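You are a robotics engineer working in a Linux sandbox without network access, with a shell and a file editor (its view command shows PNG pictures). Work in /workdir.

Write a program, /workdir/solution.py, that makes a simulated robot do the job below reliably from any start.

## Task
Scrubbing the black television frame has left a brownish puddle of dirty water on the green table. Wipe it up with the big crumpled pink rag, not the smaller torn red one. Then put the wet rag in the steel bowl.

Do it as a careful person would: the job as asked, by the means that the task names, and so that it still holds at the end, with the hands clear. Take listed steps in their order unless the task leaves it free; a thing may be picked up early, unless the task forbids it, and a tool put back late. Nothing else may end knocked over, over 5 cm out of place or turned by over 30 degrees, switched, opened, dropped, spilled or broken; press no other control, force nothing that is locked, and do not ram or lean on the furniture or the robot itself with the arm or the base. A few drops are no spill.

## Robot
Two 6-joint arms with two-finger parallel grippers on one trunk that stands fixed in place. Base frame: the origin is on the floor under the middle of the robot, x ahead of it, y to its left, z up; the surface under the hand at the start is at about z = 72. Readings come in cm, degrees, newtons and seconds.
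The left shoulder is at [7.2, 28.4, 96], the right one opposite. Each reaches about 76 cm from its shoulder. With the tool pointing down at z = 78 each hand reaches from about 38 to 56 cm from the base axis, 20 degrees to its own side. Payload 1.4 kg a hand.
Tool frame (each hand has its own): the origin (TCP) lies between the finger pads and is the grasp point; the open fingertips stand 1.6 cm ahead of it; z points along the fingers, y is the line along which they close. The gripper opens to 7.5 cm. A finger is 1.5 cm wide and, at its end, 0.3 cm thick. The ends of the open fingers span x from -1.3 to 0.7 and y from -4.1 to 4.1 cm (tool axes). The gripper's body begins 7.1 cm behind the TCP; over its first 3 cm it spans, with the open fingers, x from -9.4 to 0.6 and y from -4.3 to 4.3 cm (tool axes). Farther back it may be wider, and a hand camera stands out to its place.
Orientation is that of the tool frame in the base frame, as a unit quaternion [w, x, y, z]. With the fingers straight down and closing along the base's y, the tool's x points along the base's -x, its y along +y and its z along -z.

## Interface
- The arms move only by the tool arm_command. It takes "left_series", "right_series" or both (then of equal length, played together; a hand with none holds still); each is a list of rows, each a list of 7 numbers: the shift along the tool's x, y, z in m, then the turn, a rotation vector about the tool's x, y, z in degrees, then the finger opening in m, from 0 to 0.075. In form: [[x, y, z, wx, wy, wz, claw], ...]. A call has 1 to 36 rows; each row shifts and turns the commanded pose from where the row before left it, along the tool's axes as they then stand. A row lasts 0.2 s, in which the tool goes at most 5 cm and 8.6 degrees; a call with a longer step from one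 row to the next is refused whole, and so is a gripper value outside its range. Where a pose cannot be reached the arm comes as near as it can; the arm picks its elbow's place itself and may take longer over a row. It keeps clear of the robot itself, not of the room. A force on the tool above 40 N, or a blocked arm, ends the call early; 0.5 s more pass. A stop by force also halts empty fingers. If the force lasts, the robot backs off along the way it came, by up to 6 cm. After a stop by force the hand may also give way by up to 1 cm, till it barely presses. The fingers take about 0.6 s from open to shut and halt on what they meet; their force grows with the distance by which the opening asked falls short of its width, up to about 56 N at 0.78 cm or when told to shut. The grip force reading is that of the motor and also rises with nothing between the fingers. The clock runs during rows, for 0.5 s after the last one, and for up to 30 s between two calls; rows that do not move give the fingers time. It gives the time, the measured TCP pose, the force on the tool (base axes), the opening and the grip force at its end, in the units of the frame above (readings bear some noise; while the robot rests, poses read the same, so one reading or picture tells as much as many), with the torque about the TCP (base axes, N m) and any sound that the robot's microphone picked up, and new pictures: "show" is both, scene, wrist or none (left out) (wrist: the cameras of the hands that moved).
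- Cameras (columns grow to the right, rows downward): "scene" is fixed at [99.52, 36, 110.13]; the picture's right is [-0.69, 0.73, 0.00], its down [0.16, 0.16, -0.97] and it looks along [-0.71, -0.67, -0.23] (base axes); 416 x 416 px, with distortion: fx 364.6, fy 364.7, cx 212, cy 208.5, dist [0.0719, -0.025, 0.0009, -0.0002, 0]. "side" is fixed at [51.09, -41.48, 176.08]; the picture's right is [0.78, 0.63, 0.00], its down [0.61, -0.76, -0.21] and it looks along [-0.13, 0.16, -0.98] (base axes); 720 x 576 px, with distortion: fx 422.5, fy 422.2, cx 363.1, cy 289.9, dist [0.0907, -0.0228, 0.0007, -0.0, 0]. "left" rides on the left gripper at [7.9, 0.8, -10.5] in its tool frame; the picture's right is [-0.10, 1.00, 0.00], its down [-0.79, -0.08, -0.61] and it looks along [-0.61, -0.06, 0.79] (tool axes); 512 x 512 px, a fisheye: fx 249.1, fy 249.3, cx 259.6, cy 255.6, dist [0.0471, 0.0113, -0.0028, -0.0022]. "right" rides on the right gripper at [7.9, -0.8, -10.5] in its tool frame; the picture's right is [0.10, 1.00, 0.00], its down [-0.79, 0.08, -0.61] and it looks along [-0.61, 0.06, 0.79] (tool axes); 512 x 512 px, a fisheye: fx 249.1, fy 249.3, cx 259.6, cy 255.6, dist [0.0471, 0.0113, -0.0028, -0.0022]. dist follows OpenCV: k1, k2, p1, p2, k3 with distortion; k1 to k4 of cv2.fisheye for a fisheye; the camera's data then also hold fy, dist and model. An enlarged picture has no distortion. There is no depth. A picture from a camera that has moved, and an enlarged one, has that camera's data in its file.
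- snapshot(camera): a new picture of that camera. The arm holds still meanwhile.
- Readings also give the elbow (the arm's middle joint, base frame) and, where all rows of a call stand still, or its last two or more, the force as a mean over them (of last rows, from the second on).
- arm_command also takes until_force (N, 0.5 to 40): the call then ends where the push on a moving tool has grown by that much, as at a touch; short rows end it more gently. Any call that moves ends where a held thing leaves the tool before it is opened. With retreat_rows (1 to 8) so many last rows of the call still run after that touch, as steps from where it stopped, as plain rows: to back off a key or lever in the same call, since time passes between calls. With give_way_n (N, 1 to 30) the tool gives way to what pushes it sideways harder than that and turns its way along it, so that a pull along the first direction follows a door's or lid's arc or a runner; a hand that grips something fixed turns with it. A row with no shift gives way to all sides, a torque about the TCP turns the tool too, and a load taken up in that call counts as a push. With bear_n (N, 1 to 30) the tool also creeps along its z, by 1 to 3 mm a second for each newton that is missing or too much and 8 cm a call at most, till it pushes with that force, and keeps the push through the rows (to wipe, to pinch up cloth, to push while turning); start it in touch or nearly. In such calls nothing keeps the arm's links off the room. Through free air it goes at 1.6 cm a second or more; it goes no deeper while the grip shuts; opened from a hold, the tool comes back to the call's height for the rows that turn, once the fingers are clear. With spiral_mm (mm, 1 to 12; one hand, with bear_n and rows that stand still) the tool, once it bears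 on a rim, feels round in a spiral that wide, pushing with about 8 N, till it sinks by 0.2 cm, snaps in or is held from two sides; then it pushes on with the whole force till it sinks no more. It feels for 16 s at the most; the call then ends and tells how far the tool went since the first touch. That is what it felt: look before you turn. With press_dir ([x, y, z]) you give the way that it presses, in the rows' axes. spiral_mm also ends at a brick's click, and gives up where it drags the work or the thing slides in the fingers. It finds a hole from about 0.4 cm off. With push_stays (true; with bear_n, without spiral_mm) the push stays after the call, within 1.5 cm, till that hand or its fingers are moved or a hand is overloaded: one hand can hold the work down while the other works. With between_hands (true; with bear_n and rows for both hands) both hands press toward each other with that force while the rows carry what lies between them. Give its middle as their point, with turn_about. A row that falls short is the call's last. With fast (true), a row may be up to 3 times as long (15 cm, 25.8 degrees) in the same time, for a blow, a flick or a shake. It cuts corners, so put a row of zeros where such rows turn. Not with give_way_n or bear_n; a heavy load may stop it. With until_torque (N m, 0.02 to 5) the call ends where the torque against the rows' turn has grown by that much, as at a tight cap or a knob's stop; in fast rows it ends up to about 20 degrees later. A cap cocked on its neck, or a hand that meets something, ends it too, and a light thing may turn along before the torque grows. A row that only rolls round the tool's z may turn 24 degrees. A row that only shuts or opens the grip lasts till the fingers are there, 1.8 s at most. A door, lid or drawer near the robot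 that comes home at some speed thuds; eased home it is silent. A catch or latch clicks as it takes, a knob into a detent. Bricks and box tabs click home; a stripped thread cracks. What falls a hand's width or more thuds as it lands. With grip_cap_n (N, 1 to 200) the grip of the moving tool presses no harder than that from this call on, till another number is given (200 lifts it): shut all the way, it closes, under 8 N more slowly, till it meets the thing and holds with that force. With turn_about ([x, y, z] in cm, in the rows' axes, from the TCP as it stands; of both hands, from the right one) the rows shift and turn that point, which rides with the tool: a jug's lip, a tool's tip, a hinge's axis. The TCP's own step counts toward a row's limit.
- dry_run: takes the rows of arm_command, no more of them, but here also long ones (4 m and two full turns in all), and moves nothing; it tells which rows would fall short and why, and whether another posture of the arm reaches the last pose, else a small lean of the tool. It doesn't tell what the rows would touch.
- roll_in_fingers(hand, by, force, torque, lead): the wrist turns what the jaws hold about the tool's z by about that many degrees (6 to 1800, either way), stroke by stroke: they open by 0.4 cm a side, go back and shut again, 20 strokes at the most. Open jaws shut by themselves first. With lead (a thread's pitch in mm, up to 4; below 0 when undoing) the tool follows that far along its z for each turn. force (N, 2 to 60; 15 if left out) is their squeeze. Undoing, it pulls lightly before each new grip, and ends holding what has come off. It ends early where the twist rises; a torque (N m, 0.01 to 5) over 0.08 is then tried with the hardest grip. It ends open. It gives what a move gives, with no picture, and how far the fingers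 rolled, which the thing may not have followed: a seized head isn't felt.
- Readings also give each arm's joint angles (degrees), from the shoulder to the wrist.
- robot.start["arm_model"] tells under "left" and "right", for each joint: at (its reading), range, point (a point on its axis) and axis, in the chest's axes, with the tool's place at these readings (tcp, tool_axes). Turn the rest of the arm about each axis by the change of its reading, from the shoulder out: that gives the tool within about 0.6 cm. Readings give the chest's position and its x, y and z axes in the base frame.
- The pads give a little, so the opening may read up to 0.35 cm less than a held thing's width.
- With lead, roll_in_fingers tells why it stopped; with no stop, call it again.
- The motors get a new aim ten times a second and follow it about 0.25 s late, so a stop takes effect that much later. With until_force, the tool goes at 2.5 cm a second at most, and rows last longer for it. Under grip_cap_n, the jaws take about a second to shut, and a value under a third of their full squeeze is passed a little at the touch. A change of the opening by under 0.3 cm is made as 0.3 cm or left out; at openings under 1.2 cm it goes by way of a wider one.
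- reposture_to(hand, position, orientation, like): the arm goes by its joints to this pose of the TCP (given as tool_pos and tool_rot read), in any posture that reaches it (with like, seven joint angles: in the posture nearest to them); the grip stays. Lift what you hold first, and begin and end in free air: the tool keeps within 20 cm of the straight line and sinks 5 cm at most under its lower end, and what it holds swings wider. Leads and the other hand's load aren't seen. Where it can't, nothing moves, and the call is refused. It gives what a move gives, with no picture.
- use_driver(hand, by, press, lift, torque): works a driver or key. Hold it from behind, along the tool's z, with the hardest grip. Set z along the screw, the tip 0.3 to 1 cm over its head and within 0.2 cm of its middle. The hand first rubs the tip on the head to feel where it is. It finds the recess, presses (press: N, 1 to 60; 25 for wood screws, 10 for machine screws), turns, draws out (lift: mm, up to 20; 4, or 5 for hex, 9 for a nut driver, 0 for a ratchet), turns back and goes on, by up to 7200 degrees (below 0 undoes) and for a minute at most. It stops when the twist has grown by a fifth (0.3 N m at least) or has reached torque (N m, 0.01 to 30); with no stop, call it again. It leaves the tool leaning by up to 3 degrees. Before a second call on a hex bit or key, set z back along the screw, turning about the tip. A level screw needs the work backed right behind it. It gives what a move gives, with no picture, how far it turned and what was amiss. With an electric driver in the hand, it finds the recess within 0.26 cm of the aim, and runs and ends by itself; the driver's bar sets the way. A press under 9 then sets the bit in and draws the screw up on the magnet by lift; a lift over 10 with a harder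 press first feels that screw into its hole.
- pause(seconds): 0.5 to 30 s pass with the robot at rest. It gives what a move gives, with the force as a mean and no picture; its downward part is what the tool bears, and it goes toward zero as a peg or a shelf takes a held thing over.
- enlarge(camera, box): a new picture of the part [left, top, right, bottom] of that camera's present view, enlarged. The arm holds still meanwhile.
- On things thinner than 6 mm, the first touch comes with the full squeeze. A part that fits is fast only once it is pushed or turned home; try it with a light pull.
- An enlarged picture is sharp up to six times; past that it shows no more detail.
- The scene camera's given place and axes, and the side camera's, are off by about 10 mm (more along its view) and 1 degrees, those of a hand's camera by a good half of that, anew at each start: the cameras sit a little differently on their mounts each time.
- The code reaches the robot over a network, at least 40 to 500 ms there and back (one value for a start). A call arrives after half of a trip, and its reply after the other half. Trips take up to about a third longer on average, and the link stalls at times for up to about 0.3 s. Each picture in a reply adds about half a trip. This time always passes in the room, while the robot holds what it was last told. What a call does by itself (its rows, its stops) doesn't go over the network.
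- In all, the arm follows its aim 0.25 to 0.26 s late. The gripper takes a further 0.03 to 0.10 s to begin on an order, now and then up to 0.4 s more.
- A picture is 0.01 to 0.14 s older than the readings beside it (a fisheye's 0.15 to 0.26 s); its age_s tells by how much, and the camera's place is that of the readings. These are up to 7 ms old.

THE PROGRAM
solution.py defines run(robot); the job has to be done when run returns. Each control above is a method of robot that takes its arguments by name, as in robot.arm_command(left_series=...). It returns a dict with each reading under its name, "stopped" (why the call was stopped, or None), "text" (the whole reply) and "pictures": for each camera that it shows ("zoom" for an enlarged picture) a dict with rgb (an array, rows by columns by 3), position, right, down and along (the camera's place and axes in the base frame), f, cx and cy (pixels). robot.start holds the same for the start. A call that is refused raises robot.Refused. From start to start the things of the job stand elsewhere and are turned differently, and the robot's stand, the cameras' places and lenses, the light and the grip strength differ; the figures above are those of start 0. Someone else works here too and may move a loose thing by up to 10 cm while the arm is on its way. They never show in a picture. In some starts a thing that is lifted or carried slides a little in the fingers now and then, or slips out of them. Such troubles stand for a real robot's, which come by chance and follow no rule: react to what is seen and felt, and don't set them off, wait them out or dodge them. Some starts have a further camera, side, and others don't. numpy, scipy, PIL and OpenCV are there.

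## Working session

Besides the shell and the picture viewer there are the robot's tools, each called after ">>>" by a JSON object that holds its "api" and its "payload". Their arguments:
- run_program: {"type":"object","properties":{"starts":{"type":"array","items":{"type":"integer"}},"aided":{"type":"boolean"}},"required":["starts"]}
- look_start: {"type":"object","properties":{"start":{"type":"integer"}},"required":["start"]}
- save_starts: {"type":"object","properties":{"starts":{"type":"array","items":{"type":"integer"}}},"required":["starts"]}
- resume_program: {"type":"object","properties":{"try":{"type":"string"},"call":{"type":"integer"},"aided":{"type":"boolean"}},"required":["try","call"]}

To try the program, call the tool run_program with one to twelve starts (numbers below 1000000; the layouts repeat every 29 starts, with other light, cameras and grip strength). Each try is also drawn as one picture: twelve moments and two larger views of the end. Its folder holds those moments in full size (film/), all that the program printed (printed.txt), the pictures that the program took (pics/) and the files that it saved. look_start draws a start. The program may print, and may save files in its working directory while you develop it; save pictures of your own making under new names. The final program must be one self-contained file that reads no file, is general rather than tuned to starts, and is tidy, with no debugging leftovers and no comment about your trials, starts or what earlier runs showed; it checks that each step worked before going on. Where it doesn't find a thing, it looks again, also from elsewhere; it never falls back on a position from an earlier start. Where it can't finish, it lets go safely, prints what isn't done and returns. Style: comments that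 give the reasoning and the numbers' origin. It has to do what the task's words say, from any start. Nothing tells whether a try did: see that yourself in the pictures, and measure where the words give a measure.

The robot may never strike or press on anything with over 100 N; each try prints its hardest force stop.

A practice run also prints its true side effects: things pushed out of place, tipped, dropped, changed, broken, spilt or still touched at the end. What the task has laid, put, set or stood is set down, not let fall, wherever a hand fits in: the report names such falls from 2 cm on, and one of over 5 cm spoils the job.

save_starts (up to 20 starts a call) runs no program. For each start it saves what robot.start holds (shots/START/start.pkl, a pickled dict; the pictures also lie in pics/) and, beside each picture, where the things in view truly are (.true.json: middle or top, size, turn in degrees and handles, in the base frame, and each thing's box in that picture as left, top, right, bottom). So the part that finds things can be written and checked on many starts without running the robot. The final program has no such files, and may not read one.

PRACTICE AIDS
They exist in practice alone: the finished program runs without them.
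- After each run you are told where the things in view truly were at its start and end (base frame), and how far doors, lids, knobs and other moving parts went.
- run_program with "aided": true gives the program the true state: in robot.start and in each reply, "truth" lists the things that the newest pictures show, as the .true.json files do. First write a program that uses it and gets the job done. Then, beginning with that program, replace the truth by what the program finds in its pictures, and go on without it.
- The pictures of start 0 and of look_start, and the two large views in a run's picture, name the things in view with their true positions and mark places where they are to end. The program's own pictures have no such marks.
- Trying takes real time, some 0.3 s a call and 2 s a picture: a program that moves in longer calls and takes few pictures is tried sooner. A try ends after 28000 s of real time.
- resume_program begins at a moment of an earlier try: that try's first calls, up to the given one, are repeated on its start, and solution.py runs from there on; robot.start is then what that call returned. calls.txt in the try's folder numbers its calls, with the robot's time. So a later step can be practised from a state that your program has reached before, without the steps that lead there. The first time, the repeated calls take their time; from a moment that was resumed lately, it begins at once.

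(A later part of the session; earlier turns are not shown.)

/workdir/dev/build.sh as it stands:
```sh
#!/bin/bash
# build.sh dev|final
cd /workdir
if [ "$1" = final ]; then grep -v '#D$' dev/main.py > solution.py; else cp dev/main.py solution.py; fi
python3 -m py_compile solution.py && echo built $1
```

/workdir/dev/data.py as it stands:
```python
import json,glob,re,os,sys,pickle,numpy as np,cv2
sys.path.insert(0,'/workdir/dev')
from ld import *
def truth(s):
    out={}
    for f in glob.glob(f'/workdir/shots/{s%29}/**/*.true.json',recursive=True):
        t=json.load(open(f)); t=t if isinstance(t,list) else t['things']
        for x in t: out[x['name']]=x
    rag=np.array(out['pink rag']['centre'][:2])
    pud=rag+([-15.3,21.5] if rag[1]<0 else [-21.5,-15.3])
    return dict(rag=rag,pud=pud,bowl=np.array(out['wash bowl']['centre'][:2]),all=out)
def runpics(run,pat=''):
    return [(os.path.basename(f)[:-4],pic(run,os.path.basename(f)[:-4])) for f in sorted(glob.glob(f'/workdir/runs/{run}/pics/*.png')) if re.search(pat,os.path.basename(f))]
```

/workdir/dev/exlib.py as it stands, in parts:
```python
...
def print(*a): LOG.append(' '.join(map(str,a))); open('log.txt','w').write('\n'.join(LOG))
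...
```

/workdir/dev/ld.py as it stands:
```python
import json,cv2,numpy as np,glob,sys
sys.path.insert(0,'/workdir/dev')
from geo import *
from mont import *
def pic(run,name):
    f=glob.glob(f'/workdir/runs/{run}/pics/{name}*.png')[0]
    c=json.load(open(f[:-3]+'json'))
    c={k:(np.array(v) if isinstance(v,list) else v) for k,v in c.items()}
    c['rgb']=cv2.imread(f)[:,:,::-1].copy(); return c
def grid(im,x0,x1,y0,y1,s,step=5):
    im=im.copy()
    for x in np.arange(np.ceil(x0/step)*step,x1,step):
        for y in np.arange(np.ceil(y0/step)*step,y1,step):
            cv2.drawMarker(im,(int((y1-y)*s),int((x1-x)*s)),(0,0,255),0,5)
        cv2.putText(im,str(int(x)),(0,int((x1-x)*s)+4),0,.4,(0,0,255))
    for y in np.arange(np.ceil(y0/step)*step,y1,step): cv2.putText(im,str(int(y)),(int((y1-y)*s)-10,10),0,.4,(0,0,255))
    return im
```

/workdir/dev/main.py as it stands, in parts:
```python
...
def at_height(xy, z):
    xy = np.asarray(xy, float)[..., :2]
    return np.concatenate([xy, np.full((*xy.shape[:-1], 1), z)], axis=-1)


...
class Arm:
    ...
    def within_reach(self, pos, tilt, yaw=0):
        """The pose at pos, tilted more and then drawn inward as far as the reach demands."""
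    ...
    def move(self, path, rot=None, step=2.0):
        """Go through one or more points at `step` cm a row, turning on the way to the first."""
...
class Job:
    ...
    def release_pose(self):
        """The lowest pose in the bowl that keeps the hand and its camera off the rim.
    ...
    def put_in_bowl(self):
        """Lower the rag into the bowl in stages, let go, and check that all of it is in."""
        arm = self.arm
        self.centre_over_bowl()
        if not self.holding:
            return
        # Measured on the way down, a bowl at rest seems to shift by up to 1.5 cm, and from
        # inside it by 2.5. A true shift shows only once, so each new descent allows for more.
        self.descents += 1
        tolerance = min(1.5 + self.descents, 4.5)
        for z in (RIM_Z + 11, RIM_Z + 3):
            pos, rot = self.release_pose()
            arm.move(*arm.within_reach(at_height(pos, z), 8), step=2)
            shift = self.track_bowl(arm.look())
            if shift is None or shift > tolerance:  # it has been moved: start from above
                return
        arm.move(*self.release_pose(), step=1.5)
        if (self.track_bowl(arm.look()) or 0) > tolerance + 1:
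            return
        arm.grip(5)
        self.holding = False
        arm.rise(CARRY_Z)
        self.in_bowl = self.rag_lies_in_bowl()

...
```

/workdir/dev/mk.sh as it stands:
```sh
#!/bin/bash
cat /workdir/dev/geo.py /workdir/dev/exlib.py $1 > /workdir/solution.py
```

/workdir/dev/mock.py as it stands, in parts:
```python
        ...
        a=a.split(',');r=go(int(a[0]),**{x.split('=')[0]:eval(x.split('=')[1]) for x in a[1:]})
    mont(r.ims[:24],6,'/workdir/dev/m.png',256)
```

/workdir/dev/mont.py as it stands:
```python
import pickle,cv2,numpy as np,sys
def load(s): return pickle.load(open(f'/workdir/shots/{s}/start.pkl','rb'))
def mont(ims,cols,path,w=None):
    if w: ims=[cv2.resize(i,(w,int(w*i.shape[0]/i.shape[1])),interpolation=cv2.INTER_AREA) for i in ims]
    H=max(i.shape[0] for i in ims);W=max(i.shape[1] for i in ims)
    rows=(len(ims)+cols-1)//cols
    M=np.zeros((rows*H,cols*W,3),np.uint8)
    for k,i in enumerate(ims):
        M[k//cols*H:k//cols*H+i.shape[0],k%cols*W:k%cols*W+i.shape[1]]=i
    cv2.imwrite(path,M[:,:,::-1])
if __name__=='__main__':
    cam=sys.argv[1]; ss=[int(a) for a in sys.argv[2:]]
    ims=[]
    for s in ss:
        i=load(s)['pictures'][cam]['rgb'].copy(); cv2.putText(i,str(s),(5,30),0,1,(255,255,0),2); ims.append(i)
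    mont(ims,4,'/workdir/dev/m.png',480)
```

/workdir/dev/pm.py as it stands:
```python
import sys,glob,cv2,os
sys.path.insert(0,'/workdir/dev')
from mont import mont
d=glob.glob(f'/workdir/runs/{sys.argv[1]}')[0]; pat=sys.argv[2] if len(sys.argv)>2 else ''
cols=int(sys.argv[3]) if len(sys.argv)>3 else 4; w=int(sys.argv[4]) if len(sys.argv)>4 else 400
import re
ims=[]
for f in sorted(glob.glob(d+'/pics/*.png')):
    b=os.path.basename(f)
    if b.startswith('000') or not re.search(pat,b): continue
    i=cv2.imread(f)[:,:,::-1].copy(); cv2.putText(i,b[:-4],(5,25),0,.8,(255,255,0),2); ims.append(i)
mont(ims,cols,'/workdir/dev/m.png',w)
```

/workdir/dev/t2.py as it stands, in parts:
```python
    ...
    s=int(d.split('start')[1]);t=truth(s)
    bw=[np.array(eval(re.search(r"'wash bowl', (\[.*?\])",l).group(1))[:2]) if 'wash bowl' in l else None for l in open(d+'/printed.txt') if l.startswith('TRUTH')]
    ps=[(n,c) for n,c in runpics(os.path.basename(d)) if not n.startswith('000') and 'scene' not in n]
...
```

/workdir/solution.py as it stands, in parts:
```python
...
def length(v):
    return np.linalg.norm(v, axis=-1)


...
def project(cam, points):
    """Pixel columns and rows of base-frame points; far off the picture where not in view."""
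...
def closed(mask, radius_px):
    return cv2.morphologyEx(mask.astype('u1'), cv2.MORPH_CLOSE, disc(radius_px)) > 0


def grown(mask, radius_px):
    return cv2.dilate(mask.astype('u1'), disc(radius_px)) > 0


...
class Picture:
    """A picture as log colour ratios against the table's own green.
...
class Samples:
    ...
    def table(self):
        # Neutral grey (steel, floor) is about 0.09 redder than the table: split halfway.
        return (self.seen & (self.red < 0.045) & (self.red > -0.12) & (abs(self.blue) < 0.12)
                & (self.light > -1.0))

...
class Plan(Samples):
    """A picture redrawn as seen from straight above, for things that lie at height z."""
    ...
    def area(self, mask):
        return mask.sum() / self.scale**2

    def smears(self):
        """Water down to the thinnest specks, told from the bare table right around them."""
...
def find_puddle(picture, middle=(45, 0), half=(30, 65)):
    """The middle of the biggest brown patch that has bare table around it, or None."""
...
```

```bash
cd /workdir/dev && python3 - <<'E'
s=open('main.py').read()
a="""            pos, rot = self.release_pose()
            arm.move(*arm.within_reach(at_height(pos, z), 8), step=2)
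"""
b="""            pos, _ = self.release_pose()
            arm.move(*arm.within_reach(at_height(pos, z), 8))
"""
assert s.count(a)==1
open('main.py','w').write(s.replace(a,b))
E
cd .. && python3 dev/mock.py 14 22,slide=25 2>&1 | tail -3; dev/build.sh final; cp dev/main.py dev/main_v6.py; md5sum solution.py
```

```text
14 {} wet 0.0 off 0.4 z77 tv 4.0 (array([16., 12., 81.]), 55, 17) gap 2.8  calls 32 pics 16 t 83 []  w 1 
22 {'slide': 25} wet 0.0 off 0.5 z77 tv 2.5 (array([ 8., 12., 87.]), 27, 15) gap 2.7  calls 32 pics 16 t 83 []  w 1 
built final
026632d51e700e04739242c3cf539894  solution.py
```

>>> {"api": "run_program", "payload": {"starts": [876902,879789,822955,841720,563880,259737,688552,509080,703697,794409,8826,855546]}}

```text
start 876902: the program ran to its end; ended at 149 s after 66 calls; force stops 0; side effects: none; picture: runs/014_start876902/film.png
truly, at the start (base frame, cm): pink rag middle [58.0, -59.9, 73.0], its own corners [[58.8, -51.2, 72.6], [48.7, -63.5, 72.1], [66.2, -72.8, 72.1], [68.1, -59.3, 72.1]], 77% lying open; wash bowl middle [33.0, -9.8, 76.5], turned -32.0 degrees; purple toothbrush middle [56.7, -39.0, 72.8], turned -21.0 degrees; steel scriber middle [57.5, -50.9, 72.3], turned -24.0 degrees
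truly, at the end (base frame, cm): pink rag middle [32.1, -9.8, 74.6], its own corners [[30.0, -6.7, 72.5], [31.1, -15.4, 74.2], [32.9, -6.0, 72.9], [33.9, -10.8, 72.4]], 18% lying open; wash bowl middle [33.0, -9.8, 76.5], turned -32.0 degrees; purple toothbrush middle [56.7, -39.0, 72.8], turned -21.0 degrees; steel scriber middle [57.5, -50.9, 72.3], turned -24.0 degrees; small red screwdriver middle [71.3, -47.4, 72.6], turned -13.0 degrees
truly, parts that move: pliers handle turns from 0 (shut) to 32 (open) degrees: 0.1 at the start, 0.1 to 0.1 on the way, 0.1 at the end; television channel up key slides from 0 (shut) to 2 (open) mm: -0 at the start, -0 to -0 on the way, -0 at the end; television power key slides from 0 (shut) to 2 (open) mm: -0 at the start, -0 to -0 on the way, -0 at the end; television channel down key slides from 0 (shut) to 2 (open) mm: -0 at the start, -0 to -0 on the way, -0 at the end; front box flap turns from -90 (shut) to 112 (open) degrees: 112.2 at the start, 112.2 to 112.2 on the way, 112.2 at the end

start 879789: the program ran to its end; ended at 131 s after 67 calls; force stops 0; side effects: none; picture: runs/014_start879789/film.png
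truly, at the start (base frame, cm): pink rag middle [68.6, -49.3, 73.0], its own corners [[69.4, -40.6, 72.6], [59.3, -52.9, 72.1], [76.8, -62.2, 72.1], [78.7, -48.7, 72.1]], 77% lying open; wash bowl middle [37.7, -6.7, 76.5], turned -96.0 degrees
truly, at the end (base frame, cm): pink rag middle [38.3, -7.8, 74.5], its own corners [[35.4, -7.3, 72.4], [39.2, -13.1, 75.3], [42.0, -9.4, 73.3], [39.7, -5.2, 72.4]], 18% lying open; wash bowl middle [37.7, -6.7, 76.5], turned -96.0 degrees; purple toothbrush middle [67.3, -28.4, 72.8], turned -21.0 degrees
truly, parts that move: pliers handle turns from 0 (shut) to 32 (open) degrees: 0.1 at the start, 0.1 to 0.1 on the way, 0.1 at the end; television power key slides from 0 (shut) to 2 (open) mm: -0 at the start, -0 to -0 on the way, -0 at the end; television channel up key slides from 0 (shut) to 2 (open) mm: -0 at the start, -0 to -0 on the way, -0 at the end; front box flap turns from -90 (shut) to 112 (open) degrees: 112.2 at the start, 112.2 to 112.2 on the way, 112.2 at the end; television channel down key slides from 0 (shut) to 2 (open) mm: -0 at the start, -0 to -0 on the way, -0 at the end; television volume up key slides from 0 (shut) to 2 (open) mm: -0 at the start, -0 to -0 on the way, -0 at the end; television volume down key slides from 0 (shut) to 2 (open) mm: -0 at the start, -0 to -0 on the way, -0 at the end; television menu key slides from 0 (shut) to 2 (open) mm: -0 at the start, -0 to -0 on the way, -0 at the end

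start 822955: the program ran to its end; ended at 137 s after 75 calls; force stops 0; side effects: none; picture: runs/014_start822955/film.png
truly, at the start (base frame, cm): pink rag middle [67.0, 50.9, 73.0], its own corners [[58.3, 51.8, 72.6], [70.6, 41.6, 72.1], [79.8, 59.1, 72.1], [66.4, 61.0, 72.1]], 77% lying open; wash bowl middle [28.4, 11.3, 76.5], turned -70.0 degrees; purple toothbrush middle [46.1, 49.6, 72.8], turned 69.0 degrees; television front frame middle [29.5, 64.8, 88.4], turned -26.0 degrees
truly, at the end (base frame, cm): pink rag middle [28.2, 10.4, 74.9], its own corners [[28.8, 15.9, 73.4], [28.9, 5.1, 74.8], [32.2, 4.7, 76.1], [26.4, 13.3, 72.8]], 21% lying open; wash bowl middle [28.4, 11.3, 76.5], turned -70.0 degrees; purple toothbrush middle [46.1, 49.6, 72.8], turned 69.0 degrees; steel scriber middle [58.0, 50.4, 72.3], turned 66.0 degrees; television front frame middle [29.5, 64.8, 88.4], turned -26.0 degrees; small red screwdriver middle [54.5, 64.2, 72.6], turned 77.0 degrees
truly, parts that move: television channel up key slides from 0 (shut) to 2 (open) mm: -0 at the start, -0 to -0 on the way, -0 at the end; television channel down key slides from 0 (shut) to 2 (open) mm: -0 at the start, -0 to -0 on the way, -0 at the end; television volume up key slides from 0 (shut) to 2 (open) mm: -0 at the start, -0 to -0 on the way, -0 at the end; television volume down key slides from 0 (shut) to 2 (open) mm: -0 at the start, -0 to -0 on the way, -0 at the end; television menu key slides from 0 (shut) to 2 (open) mm: -0 at the start, -0 to -0 on the way, -0 at the end; pliers handle turns from 0 (shut) to 32 (open) degrees: 0.1 at the start, 0.1 to 0.1 on the way, 0.1 at the end; television power key slides from 0 (shut) to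 2 (open) mm: -0 at the start, -0 to -0 on the way, -0 at the end; front box flap turns from -90 (shut) to 112 (open) degrees: 112.2 at the start, 112.2 to 112.2 on the way, 112.2 at the end

start 841720: the program ran to its end; ended at 122 s after 60 calls; force stops 1, the hardest at 40 N; side effects: none; picture: runs/014_start841720/film.png
truly, at the start (base frame, cm): pink rag middle [68.6, -42.2, 73.0], its own corners [[69.4, -33.5, 72.6], [59.3, -45.9, 72.1], [76.8, -55.1, 72.1], [78.7, -41.7, 72.1]], 77% lying open; wash bowl middle [38.7, -5.6, 76.5], turned 40.0 degrees
truly, at the end (base frame, cm): pink rag middle [38.4, -5.9, 74.5], its own corners [[33.0, -6.5, 74.1], [39.7, -8.9, 72.4], [39.7, -6.5, 72.5], [39.6, -2.2, 72.5]], 20% lying open; wash bowl middle [38.7, -5.6, 76.5], turned 40.0 degrees; purple toothbrush middle [67.6, -21.3, 72.8], turned -22.0 degrees; steel scriber middle [68.1, -33.3, 72.3], turned -24.0 degrees
truly, parts that move: pliers handle turns from 0 (shut) to 32 (open) degrees: 0.1 at the start, 0.1 to 0.1 on the way, 0.1 at the end; television channel up key slides from 0 (shut) to 2 (open) mm: -0 at the start, -0 to -0 on the way, -0 at the end; television channel down key slides from 0 (shut) to 2 (open) mm: -0 at the start, -0 to -0 on the way, -0 at the end; television volume up key slides from 0 (shut) to 2 (open) mm: -0 at the start, -0 to -0 on the way, -0 at the end; television volume down key slides from 0 (shut) to 2 (open) mm: -0 at the start, -0 to -0 on the way, -0 at the end; television menu key slides from 0 (shut) to 2 (open) mm: -0 at the start, -0 to -0 on the way, -0 at the end; front box flap turns from -90 (shut) to 112 (open) degrees: 112.2 at the start, 112.2 to 112.2 on the way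, 112.2 at the end

start 563880: the program ran to its end; ended at 134 s after 72 calls; force stops 0; side effects: none; picture: runs/014_start563880/film.png
truly, at the start (base frame, cm): pink rag middle [68.6, -42.2, 73.0], its own corners [[69.4, -33.5, 72.6], [59.3, -45.9, 72.1], [76.8, -55.1, 72.1], [78.7, -41.7, 72.1]], 77% lying open; wash bowl middle [38.6, -3.7, 76.5], turned -70.0 degrees; steel scriber middle [68.1, -33.3, 72.3], turned -24.0 degrees; white offcut of wire middle [63.5, -54.8, 72.1]; purple toothbrush middle [67.3, -21.4, 72.8], turned -21.0 degrees
truly, at the end (base frame, cm): pink rag middle [37.8, -3.5, 74.7], its own corners [[34.0, -2.0, 73.2], [36.4, -9.1, 74.1], [39.3, -3.2, 72.4], [40.4, 1.2, 74.0]], 21% lying open; wash bowl middle [38.6, -3.7, 76.5], turned -70.0 degrees; purple toothbrush middle [68.0, -21.7, 72.8], turned -20.0 degrees; steel scriber middle [68.1, -33.2, 72.3], turned -25.0 degrees
truly, parts that move: pliers handle turns from 0 (shut) to 32 (open) degrees: 0.1 at the start, 0.1 to 0.1 on the way, 0.1 at the end; television channel up key slides from 0 (shut) to 2 (open) mm: -0 at the start, -0 to -0 on the way, -0 at the end; television channel down key slides from 0 (shut) to 2 (open) mm: -0 at the start, -0 to -0 on the way, -0 at the end; television volume up key slides from 0 (shut) to 2 (open) mm: -0 at the start, -0 to -0 on the way, -0 at the end; television volume down key slides from 0 (shut) to 2 (open) mm: -0 at the start, -0 to -0 on the way, -0 at the end; television menu key slides from 0 (shut) to 2 (open) mm: -0 at the start, -0 to -0 on the way, -0 at the end; front box flap turns from -90 (shut) to 112 (open) degrees: 112.2 at the start, 112.2 to 112.2 on the way, 112.2 at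 the end

start 259737: the program ran to its end; ended at 215 s after 106 calls; force stops 0; side effects: none; picture: runs/014_start259737/film.png
truly, at the start (base frame, cm): pink rag middle [72.1, -45.8, 73.0], its own corners [[73.0, -37.0, 72.6], [62.8, -49.4, 72.1], [80.3, -58.6, 72.1], [82.2, -45.2, 72.1]], 77% lying open; wash bowl middle [34.4, -7.0, 76.5], turned 7.0 degrees
truly, at the end (base frame, cm): pink rag middle [35.4, -8.6, 74.7], its own corners [[34.0, -9.7, 76.1], [36.5, -11.4, 75.0], [32.5, -14.6, 76.7], [30.1, -5.3, 73.0]], 19% lying open; wash bowl middle [34.4, -7.0, 76.5], turned 7.0 degrees
truly, parts that move: pliers handle turns from 0 (shut) to 32 (open) degrees: 0.1 at the start, 0.1 to 0.1 on the way, 0.1 at the end; television power key slides from 0 (shut) to 2 (open) mm: -0 at the start, -0 to -0 on the way, -0 at the end; television channel up key slides from 0 (shut) to 2 (open) mm: -0 at the start, -0 to -0 on the way, -0 at the end; television channel down key slides from 0 (shut) to 2 (open) mm: -0 at the start, -0 to -0 on the way, -0 at the end; television volume up key slides from 0 (shut) to 2 (open) mm: -0 at the start, -0 to -0 on the way, -0 at the end; television volume down key slides from 0 (shut) to 2 (open) mm: -0 at the start, -0 to -0 on the way, -0 at the end; television menu key slides from 0 (shut) to 2 (open) mm: -0 at the start, -0 to -0 on the way, -0 at the end; front box flap turns from -90 (shut) to 112 (open) degrees: 112.2 at the start, 112.2 to 112.2 on the way, 112.2 at the end

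start 688552: the program ran to its end; ended at 161 s after 71 calls; force stops 0; side effects: none; picture: runs/014_start688552/film.png
truly, at the start (base frame, cm): pink rag middle [65.1, -45.8, 73.0], its own corners [[65.9, -37.0, 72.6], [55.7, -49.4, 72.1], [73.3, -58.6, 72.1], [75.1, -45.2, 72.1]], 77% lying open; wash bowl middle [32.0, -8.3, 76.5], turned 117.0 degrees
truly, at the end (base frame, cm): pink rag middle [30.6, -10.2, 74.3], its own corners [[26.5, -12.9, 76.2], [29.1, -8.9, 76.6], [32.3, -15.3, 75.4], [30.6, -7.9, 72.4]], 16% lying open; wash bowl middle [32.0, -8.3, 76.5], turned 117.0 degrees; purple toothbrush middle [63.8, -24.9, 72.8], turned -21.0 degrees; steel scriber middle [64.6, -36.8, 72.3], turned -24.0 degrees
truly, parts that move: pliers handle turns from 0 (shut) to 32 (open) degrees: 0.1 at the start, 0.1 to 0.1 on the way, 0.1 at the end; television volume up key slides from 0 (shut) to 2 (open) mm: -0 at the start, -0 to -0 on the way, -0 at the end; television volume down key slides from 0 (shut) to 2 (open) mm: -0 at the start, -0 to -0 on the way, -0 at the end; television menu key slides from 0 (shut) to 2 (open) mm: -0 at the start, -0 to -0 on the way, -0 at the end; television channel up key slides from 0 (shut) to 2 (open) mm: -0 at the start, -0 to -0 on the way, -0 at the end; television channel down key slides from 0 (shut) to 2 (open) mm: -0 at the start, -0 to -0 on the way, -0 at the end; front box flap turns from -90 (shut) to 112 (open) degrees: 112.2 at the start, 112.2 to 112.2 on the way, 112.2 at the end

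start 509080: the program ran to its end; ended at 166 s after 75 calls; force stops 3, the hardest at 40 N; side effects: none; picture: runs/014_start509080/film.png
truly, at the start (base frame, cm): pink rag middle [74.0, 43.9, 73.0], its own corners [[65.3, 44.7, 72.6], [77.7, 34.5, 72.1], [86.9, 52.1, 72.1], [73.5, 54.0, 72.1]], 77% lying open; wash bowl middle [34.9, 7.4, 76.5], turned 118.0 degrees; television front frame middle [36.6, 57.8, 88.4], turned -26.0 degrees; purple toothbrush middle [53.2, 42.6, 72.8], turned 69.0 degrees; television channel down key middle [41.3, 62.6, 74.4], slid to -0.0 (shut 0.0, open 0.2); television channel up key middle [43.0, 61.8, 74.4], slid to -0.0 (shut 0.0, open 0.2); television volume up key middle [39.6, 63.5, 74.4], slid to -0.0 (shut 0.0, open 0.2); television volume down key middle [37.9, 64.3, 74.4], slid to -0.0 (shut 0.0, open 0.2); television menu key middle [36.2, 65.2, 74.4], slid to -0.0 (shut 0.0, open 0.2); television power key middle [34.5, 66.0, 74.4], slid to -0.0 (shut 0.0, open 0.2)
truly, at the end (base frame, cm): pink rag middle [36.1, 6.7, 75.0], its own corners [[34.2, 13.2, 75.4], [34.9, 2.5, 73.6], [39.1, 5.2, 73.0], [31.4, 9.8, 72.6]], 21% lying open; wash bowl middle [34.9, 7.4, 76.5], turned 118.0 degrees; purple toothbrush middle [53.2, 42.6, 72.8], turned 69.0 degrees; television front frame middle [36.6, 57.8, 88.4], turned -26.0 degrees; television channel up key middle [43.0, 61.8, 74.4], slid to -0.0 (shut 0.0, open 0.2); small red screwdriver middle [61.5, 57.2, 72.6], turned 77.0 degrees; steel scriber middle [64.3, 43.7, 72.3], turned 66.0 degrees
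truly, parts that move: television channel down key slides from 0 (shut) to 2 (open) mm: -0 at the start, -0 to -0 on the way, -0 at the end; television channel up key slides from 0 (shut) to 2 (open) mm: -0 at the start, -0 to -0 on the way, -0 at the end; television volume up key slides from 0 (shut) to 2 (open) mm: -0 at the start, -0 to -0 on the way, -0 at the end; television volume down key slides from 0 (shut) to 2 (open) mm: -0 at the start, -0 to -0 on the way, -0 at the end; television menu key slides from 0 (shut) to 2 (open) mm: -0 at the start, -0 to -0 on the way, -0 at the end; television power key slides from 0 (shut) to 2 (open) mm: -0 at the start, -0 to -0 on the way, -0 at the end; pliers handle turns from 0 (shut) to 32 (open) degrees: 0.1 at the start, 0 to 0.1 on the way, 0 at the end

start 703697: the program ran to its end; ended at 141 s after 71 calls; force stops 0; side effects: none; picture: runs/014_start703697/film.png
truly, at the start (base frame, cm): pink rag middle [58.0, -59.9, 73.0], its own corners [[58.8, -51.2, 72.6], [48.7, -63.5, 72.1], [66.2, -72.8, 72.1], [68.1, -59.3, 72.1]], 77% lying open; wash bowl middle [30.0, -12.0, 76.5], turned -78.0 degrees; purple toothbrush middle [56.7, -39.0, 72.8], turned -21.0 degrees
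truly, at the end (base frame, cm): pink rag middle [30.0, -12.9, 74.2], its own corners [[27.1, -14.1, 72.4], [34.7, -13.1, 73.3], [34.6, -10.1, 73.2], [32.3, -7.5, 73.3]], 19% lying open; wash bowl middle [30.0, -12.0, 76.5], turned -78.0 degrees; purple toothbrush middle [57.2, -39.0, 72.8], turned -22.0 degrees; steel scriber middle [57.5, -50.9, 72.3], turned -24.0 degrees; small red screwdriver middle [71.3, -47.4, 72.6], turned -13.0 degrees
truly, parts that move: pliers handle turns from 0 (shut) to 32 (open) degrees: 0.1 at the start, 0.1 to 0.1 on the way, 0.1 at the end; television channel up key slides from 0 (shut) to 2 (open) mm: -0 at the start, -0 to -0 on the way, -0 at the end; television channel down key slides from 0 (shut) to 2 (open) mm: -0 at the start, -0 to -0 on the way, -0 at the end; front box flap turns from -90 (shut) to 112 (open) degrees: 112.2 at the start, 112.2 to 112.2 on the way, 112.2 at the end; television volume up key slides from 0 (shut) to 2 (open) mm: -0 at the start, -0 to -0 on the way, -0 at the end; television volume down key slides from 0 (shut) to 2 (open) mm: -0 at the start, -0 to -0 on the way, -0 at the end

start 794409: the program ran to its end; ended at 156 s after 69 calls; force stops 0; side effects: none; picture: runs/014_start794409/film.png
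truly, at the start (base frame, cm): pink rag middle [58.0, -59.9, 73.0], its own corners [[58.8, -51.2, 72.6], [48.7, -63.5, 72.1], [66.2, -72.8, 72.1], [68.1, -59.3, 72.1]], 77% lying open; wash bowl middle [30.0, -12.0, 76.5], turned -78.0 degrees; purple toothbrush middle [56.7, -39.0, 72.8], turned -21.0 degrees
truly, at the end (base frame, cm): pink rag middle [29.5, -13.3, 74.3], its own corners [[29.0, -13.6, 72.5], [30.7, -17.7, 74.0], [33.0, -11.2, 72.4], [32.2, -8.9, 72.4]], 20% lying open; wash bowl middle [30.0, -12.0, 76.5], turned -78.0 degrees; purple toothbrush middle [56.7, -39.0, 72.8], turned -21.0 degrees; steel scriber middle [57.5, -50.9, 72.3], turned -24.0 degrees; small red screwdriver middle [71.3, -47.4, 72.6], turned -13.0 degrees
truly, parts that move: pliers handle turns from 0 (shut) to 32 (open) degrees: 0.1 at the start, 0.1 to 0.1 on the way, 0.1 at the end; front box flap turns from -90 (shut) to 112 (open) degrees: 112.2 at the start, 112.2 to 112.2 on the way, 112.2 at the end; television channel up key slides from 0 (shut) to 2 (open) mm: -0 at the start, -0 to -0 on the way, -0 at the end; television channel down key slides from 0 (shut) to 2 (open) mm: -0 at the start, -0 to -0 on the way, -0 at the end

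start 8826: the program ran to its end; ended at 191 s after 82 calls; force stops 0; side effects: none; picture: runs/014_start8826/film.png
truly, at the start (base frame, cm): pink rag middle [65.1, -45.8, 73.0], its own corners [[65.9, -37.0, 72.6], [55.7, -49.4, 72.1], [73.3, -58.6, 72.1], [75.1, -45.2, 72.1]], 77% lying open; wash bowl middle [41.2, -5.5, 76.5], turned 64.0 degrees; purple toothbrush middle [63.8, -24.9, 72.8], turned -21.0 degrees; steel scriber middle [64.6, -36.8, 72.3], turned -24.0 degrees
truly, at the end (base frame, cm): pink rag middle [40.2, -4.7, 74.4], its own corners [[39.0, -3.8, 72.6], [40.5, -10.1, 73.0], [44.2, -6.2, 72.4], [42.5, -1.8, 73.1]], 21% lying open; wash bowl middle [41.2, -5.5, 76.5], turned 64.0 degrees; purple toothbrush middle [65.3, -25.8, 72.8], turned -17.0 degrees; steel scriber middle [64.6, -36.8, 72.3], turned -24.0 degrees
truly, parts that move: pliers handle turns from 0 (shut) to 32 (open) degrees: 0.1 at the start, 0.1 to 0.1 on the way, 0.1 at the end; television power key slides from 0 (shut) to 2 (open) mm: -0 at the start, -0 to -0 on the way, -0 at the end; television channel up key slides from 0 (shut) to 2 (open) mm: -0 at the start, -0 to -0 on the way, -0 at the end; television channel down key slides from 0 (shut) to 2 (open) mm: -0 at the start, -0 to -0 on the way, -0 at the end; front box flap turns from -90 (shut) to 112 (open) degrees: 112.2 at the start, 112.2 to 112.2 on the way, 112.2 at the end; television volume up key slides from 0 (shut) to 2 (open) mm: -0 at the start, -0 to -0 on the way, -0 at the end; television volume down key slides from 0 (shut) to 2 (open) mm: -0 at the start, -0 to -0 on the way, -0 at the end

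start 855546: the program ran to its end; ended at 135 s after 69 calls; force stops 0; side effects: none; picture: runs/014_start855546/film.png
truly, at the start (base frame, cm): pink rag middle [72.1, -45.8, 73.0], its own corners [[73.0, -37.0, 72.6], [62.8, -49.4, 72.1], [80.3, -58.6, 72.1], [82.2, -45.2, 72.1]], 77% lying open; wash bowl middle [38.3, -8.1, 76.5], turned 153.0 degrees
truly, at the end (base frame, cm): pink rag middle [38.7, -8.8, 74.2], its own corners [[37.2, -7.4, 72.6], [33.0, -12.7, 76.0], [37.7, -12.2, 72.4], [39.1, -4.0, 72.5]], 21% lying open; wash bowl middle [38.3, -8.1, 76.5], turned 153.0 degrees
truly, parts that move: pliers handle turns from 0 (shut) to 32 (open) degrees: 0.1 at the start, 0.1 to 0.1 on the way, 0.1 at the end; television channel up key slides from 0 (shut) to 2 (open) mm: -0 at the start, -0 to -0 on the way, -0 at the end; television channel down key slides from 0 (shut) to 2 (open) mm: -0 at the start, -0 to -0 on the way, -0 at the end; television volume up key slides from 0 (shut) to 2 (open) mm: -0 at the start, -0 to -0 on the way, -0 at the end; television volume down key slides from 0 (shut) to 2 (open) mm: -0 at the start, -0 to -0 on the way, -0 at the end; television menu key slides from 0 (shut) to 2 (open) mm: -0 at the start, -0 to -0 on the way, -0 at the end; front box flap turns from -90 (shut) to 112 (open) degrees: 112.2 at the start, 112.2 to 112.2 on the way, 112.2 at the end
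```

```bash
cd /workdir && cat > dev/fin.py <<'E'
import sys,importlib.util,glob
sys.path.insert(0,'/workdir/dev')
from data import *
sp=importlib.util.spec_from_file_location('m','/workdir/solution.py');M=importlib.util.module_from_spec(sp);sp.loader.exec_module(M)
rows=[]
for d in sorted(glob.glob(f'/workdir/runs/{sys.argv[1]}_*')):
    run=d.split('/')[-1]
    pics=[(n,c) for n,c in runpics(run) if not n.startswith('000') and 'along' in c]
    pud=None
    for n,c in pics[1:3]:
        p=M.find_puddle(M.Picture(c)); pud=pud if p is None else p
    out=[]
    for n,c in pics:
        P=M.Plan(M.Picture(c),pud,15,72,8)
        near=M.length(P.xy-pud)<9
        vis=(M.closed(P.table()|P.smears(),4))[near].mean()
        if vis<0.85: continue
        u,v=M.project(c,M.at_height(P.xy,72))
        im=cv2.remap(np.ascontiguousarray(c['rgb']),u.astype('f4'),v.astype('f4'),cv2.INTER_LINEAR)[::-1,::-1].copy()
        a=P.area(P.smears()&(M.length(P.xy-pud)<13))
        cv2.putText(im,f'{run[9:]} {n[:3]} {a:.1f}',(3,14),0,.5,(0,0,255),1); out.append(im)
    rows.append(np.hstack([out[0],out[-2],out[-1]]))
    print(run,pud,len(pics),len(out),repr(open(d+'/printed.txt').read()))
im=np.vstack([np.hstack(rows[i:i+2]) for i in range(0,len(rows),2)])
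cv2.imwrite('/workdir/dev/m.png',im[:,:,::-1]);print(im.shape)
E
python3 dev/fin.py 014; for s in 841720 509080; do echo == $s; grep -n -i -B1 "stop\|force" runs/014_start$s/calls.txt | cut -c1-250; done; head -5 runs/014_start509080/calls.txt | cut -c1-200; ls runs/014_start509080
```

```text
014_start259737 [ 57.62626263 -23.000777  ] 34 13 ''
014_start509080 [52.66666667 27.24408848] 24 13 ''
014_start563880 [ 53.18596491 -20.13070175] 23 11 ''
014_start688552 [ 48.09695291 -24.72853186] 22 13 ''
014_start703697 [ 43.34215168 -38.44532628] 23 9 ''
014_start794409 [ 43.40134341 -38.29974811] 21 7 ''
014_start822955 [45.66492602 34.7824195 ] 25 8 ''
014_start841720 [ 53.24250441 -20.04320988] 19 9 ''
014_start855546 [ 56.16498316 -24.81481481] 21 11 ''
014_start876902 [ 42.07969152 -39.18508997] 21 7 ''
014_start879789 [ 53.16136919 -27.90709046] 21 10 ''
014_start8826 [ 49.70927318 -23.77694236] 25 11 ''
(1440, 1440, 3)
== 841720
== 509080
1 3.0 s arm_command
2 5.1 s arm_command
3 5.5 s snapshot
4 8.6 s arm_command
5 9.0 s snapshot
calls.txt
film
film.png
pics
printed.txt
solution.py
```

View /workdir/dev/m.png

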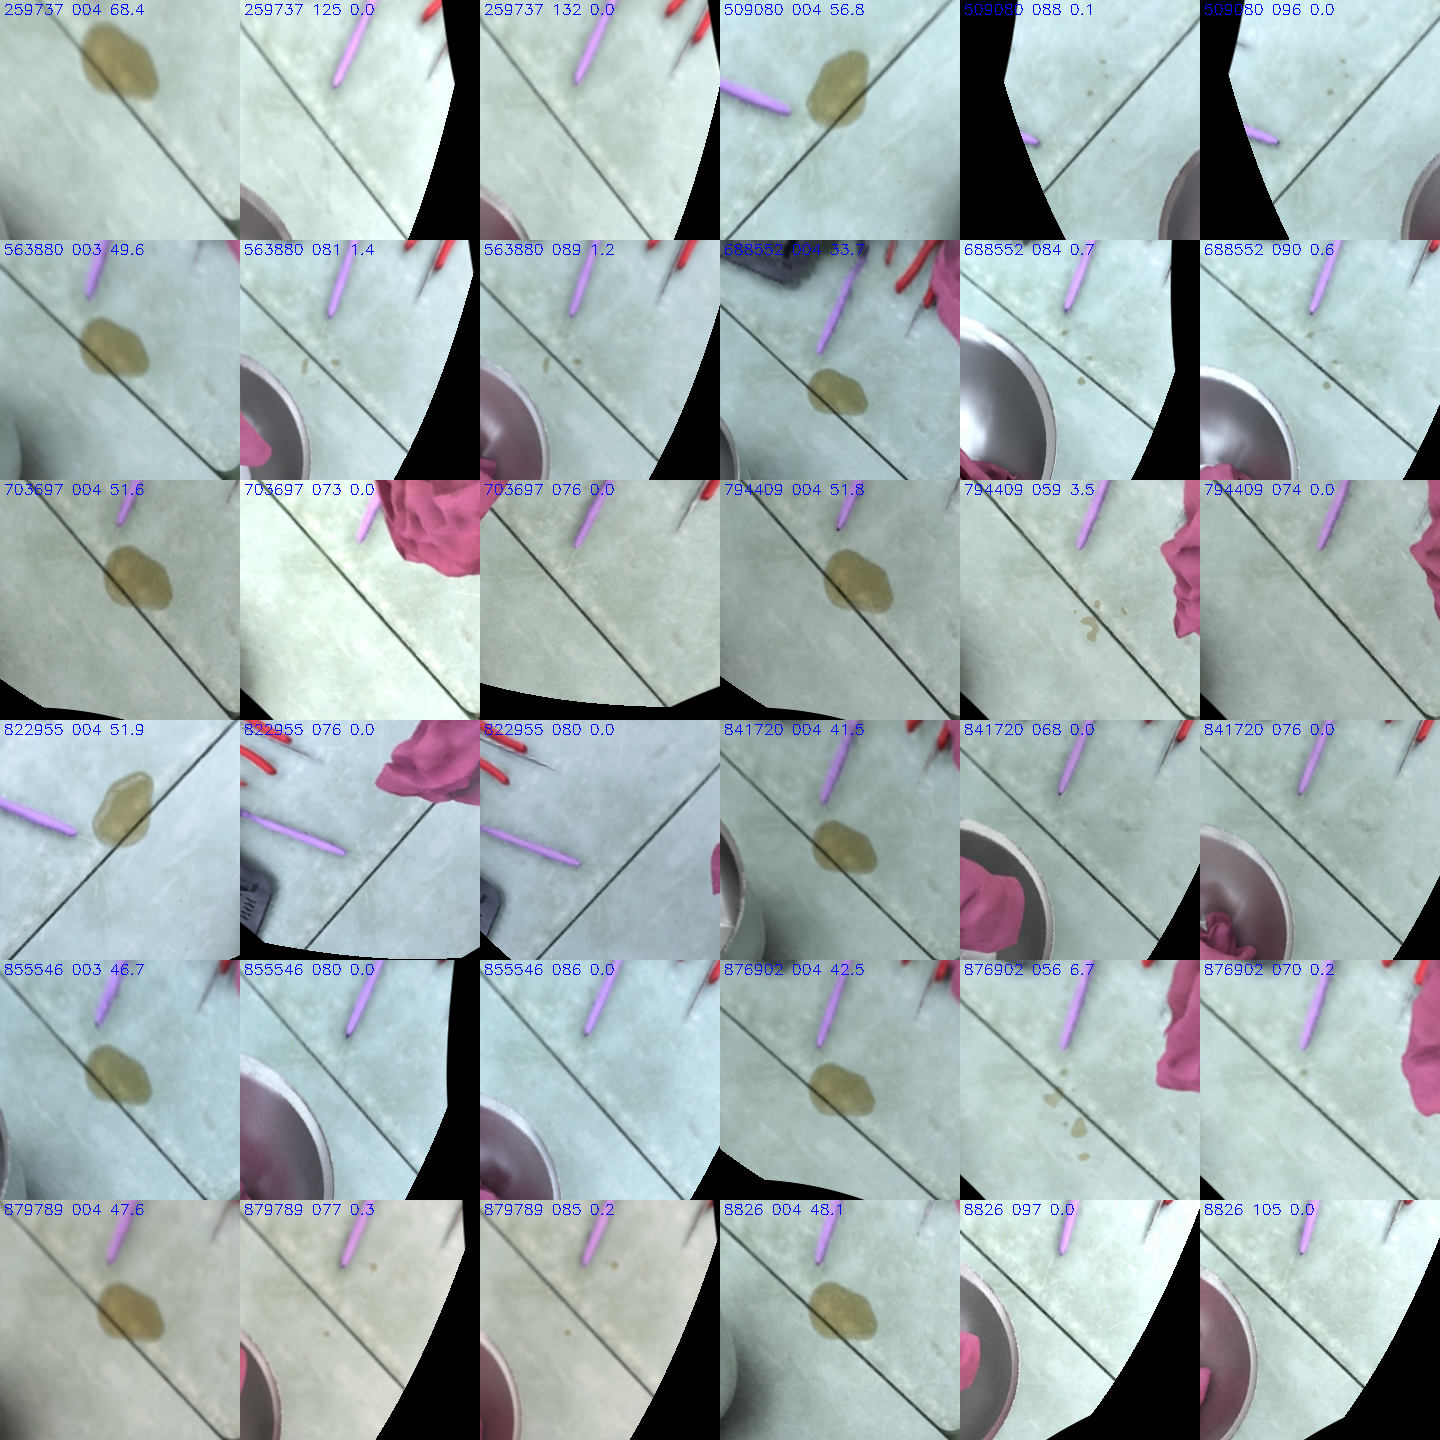

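View /workdir/runs/014_start509080/film.png

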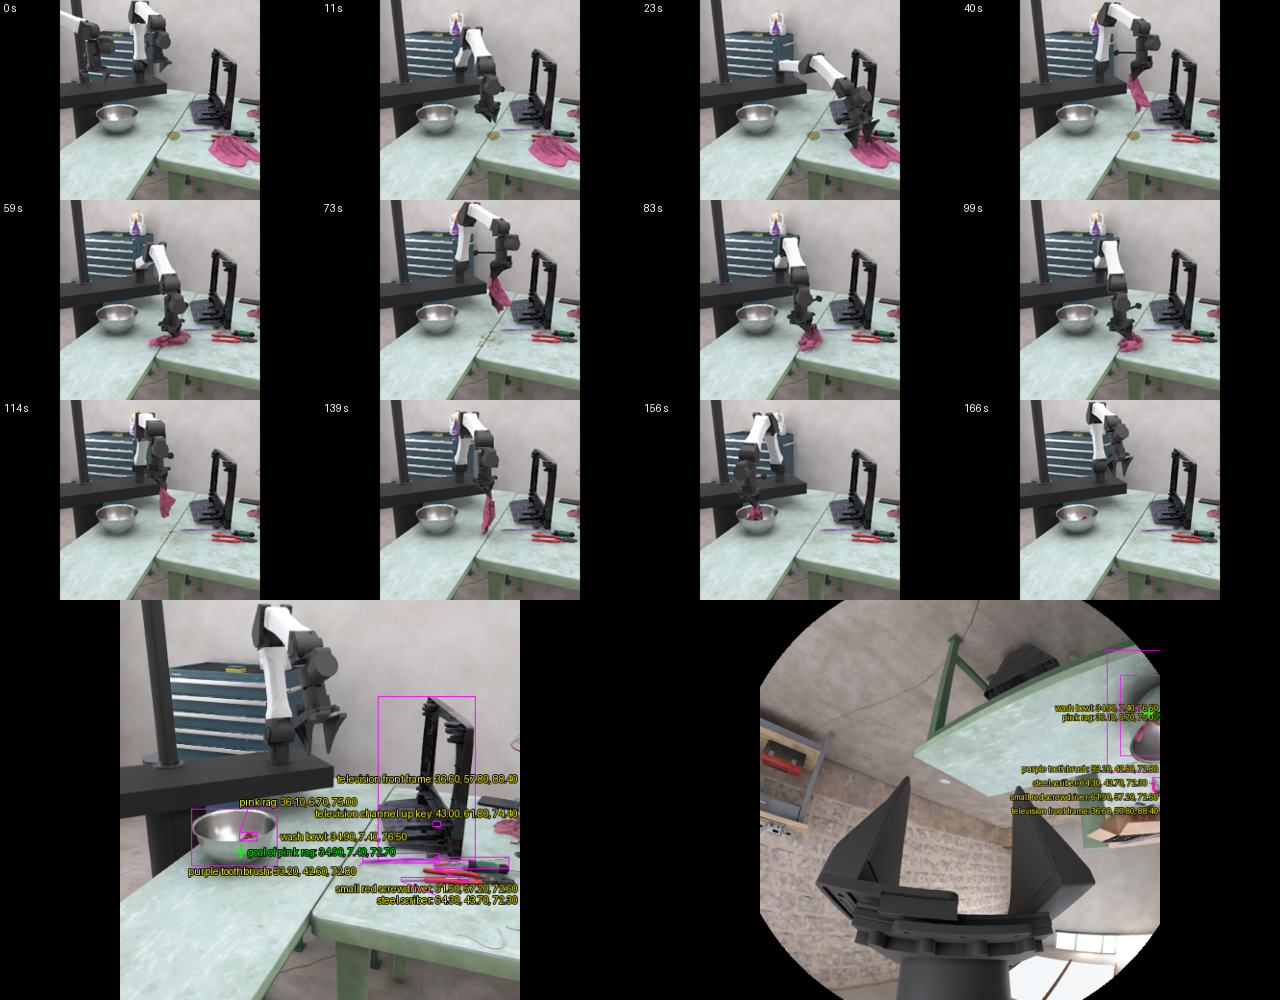

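```bash
cd /workdir && cat > dev/one.py <<'E'
import sys,importlib.util,glob
sys.path.insert(0,'/workdir/dev')
from data import *
sp=importlib.util.spec_from_file_location('m','/workdir/solution.py');M=importlib.util.module_from_spec(sp);sp.loader.exec_module(M)
run=sys.argv[1]; pud=np.array(eval(sys.argv[2])); out=[]
for n,c in runpics(run):
    if n.startswith('000') or 'along' not in c or int(n[:3])<int(sys.argv[3]): continue
    P=M.Plan(M.Picture(c),pud,15,72,8)
    u,v=M.project(c,M.at_height(P.xy,72))
    im=cv2.remap(np.ascontiguousarray(c['rgb']),u.astype('f4'),v.astype('f4'),cv2.INTER_LINEAR)
    s=P.smears()&(M.length(P.xy-pud)<14)
    im[M.grown(s,2)&~M.grown(s,1)]=(255,0,0)
    im=im[::-1,::-1].copy()
    cv2.putText(im,f'{n[:3]} {P.area(s):.2f} z{c["position"][2]:.0f}',(3,14),0,.5,(0,0,255),1); out.append(im)
while len(out)%5: out.append(out[0]*0)
im=np.vstack([np.hstack(out[i:i+5]) for i in range(0,len(out),5)])
cv2.imwrite('/workdir/dev/m.png',im[:,:,::-1]);print(im.shape)
E
python3 dev/one.py 014_start563880 "(53.2,-20.1)" 20
```

```text
(960, 1200, 3)
```

View /workdir/dev/m.png

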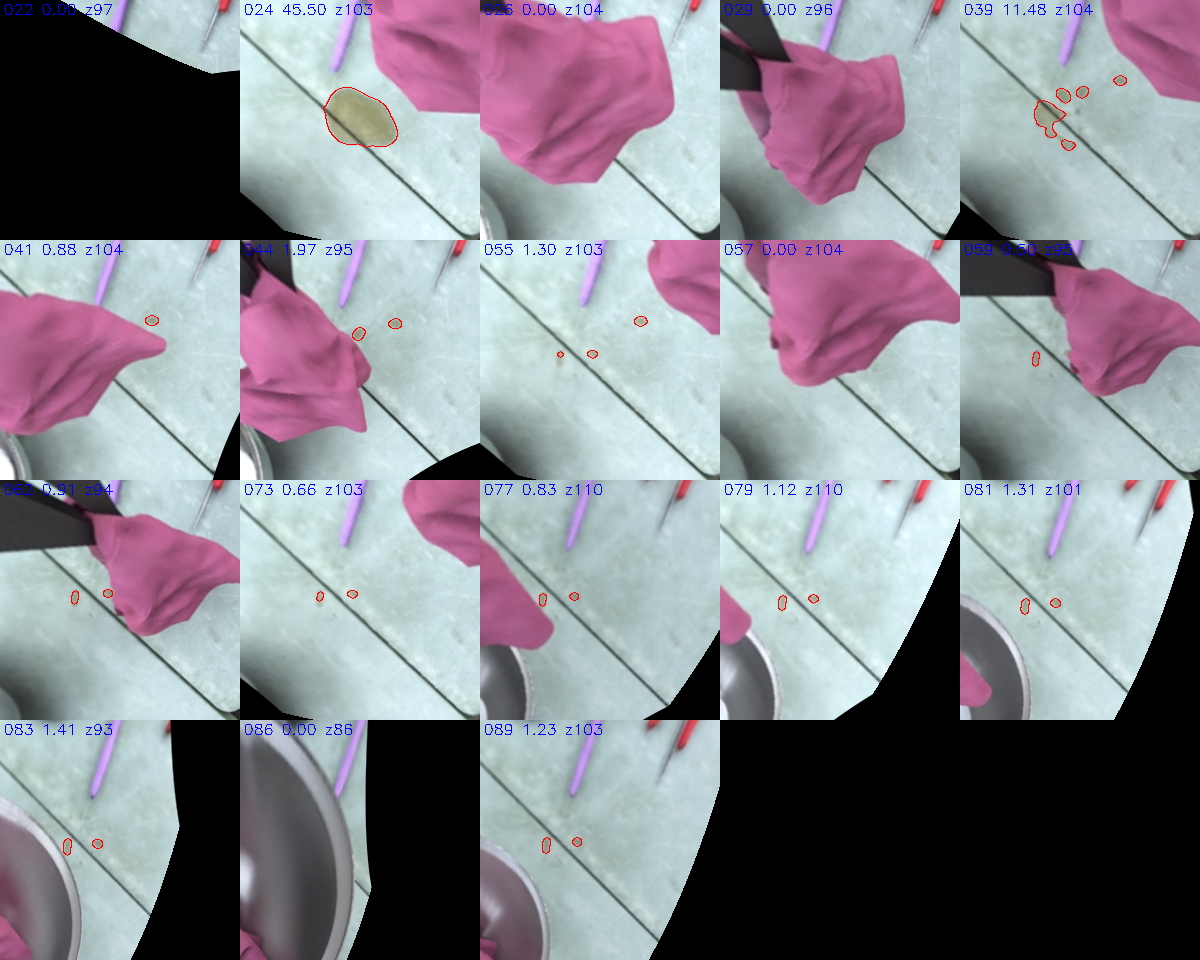

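```bash
cd /workdir && md5sum solution.py runs/014_start259737/solution.py && python3 dev/pm.py 014_start259737 "right|left" 7 220 && python3 - <<'E'
import sys,glob,importlib.util
sys.path.insert(0,'/workdir/dev')
from data import *
sp=importlib.util.spec_from_file_location('m','/workdir/solution.py');M=importlib.util.module_from_spec(sp);sp.loader.exec_module(M)
# per picture: is there pink right at the fingertips (held) or not
for d in sorted(glob.glob('/workdir/runs/014_*')):
    run=d.split('/')[-1]; s=''
    for n,c in runpics(run):
        if n.startswith('000') or 'along' not in c: continue
        t=M.Picture(c).tones[290:345,215:305]
        hue=np.degrees(np.arctan2(t[...,1],t[...,0]))
        s+='H' if ((hue>20)&(hue<40)&(np.hypot(t[...,0],t[...,1])>.35)).mean()>.08 else '.'
    print(run,s)
E
```

```text
026632d51e700e04739242c3cf539894  solution.py
026632d51e700e04739242c3cf539894  runs/014_start259737/solution.py
014_start259737 ..................................
014_start509080 ......HH.......H......H.
014_start563880 .......................
014_start688552 ......................
014_start703697 .......................
014_start794409 .....................
014_start822955 .........................
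014_start841720 ...................
014_start855546 .....................
014_start876902 .....................
014_start879789 .....................
014_start8826 .........................
```

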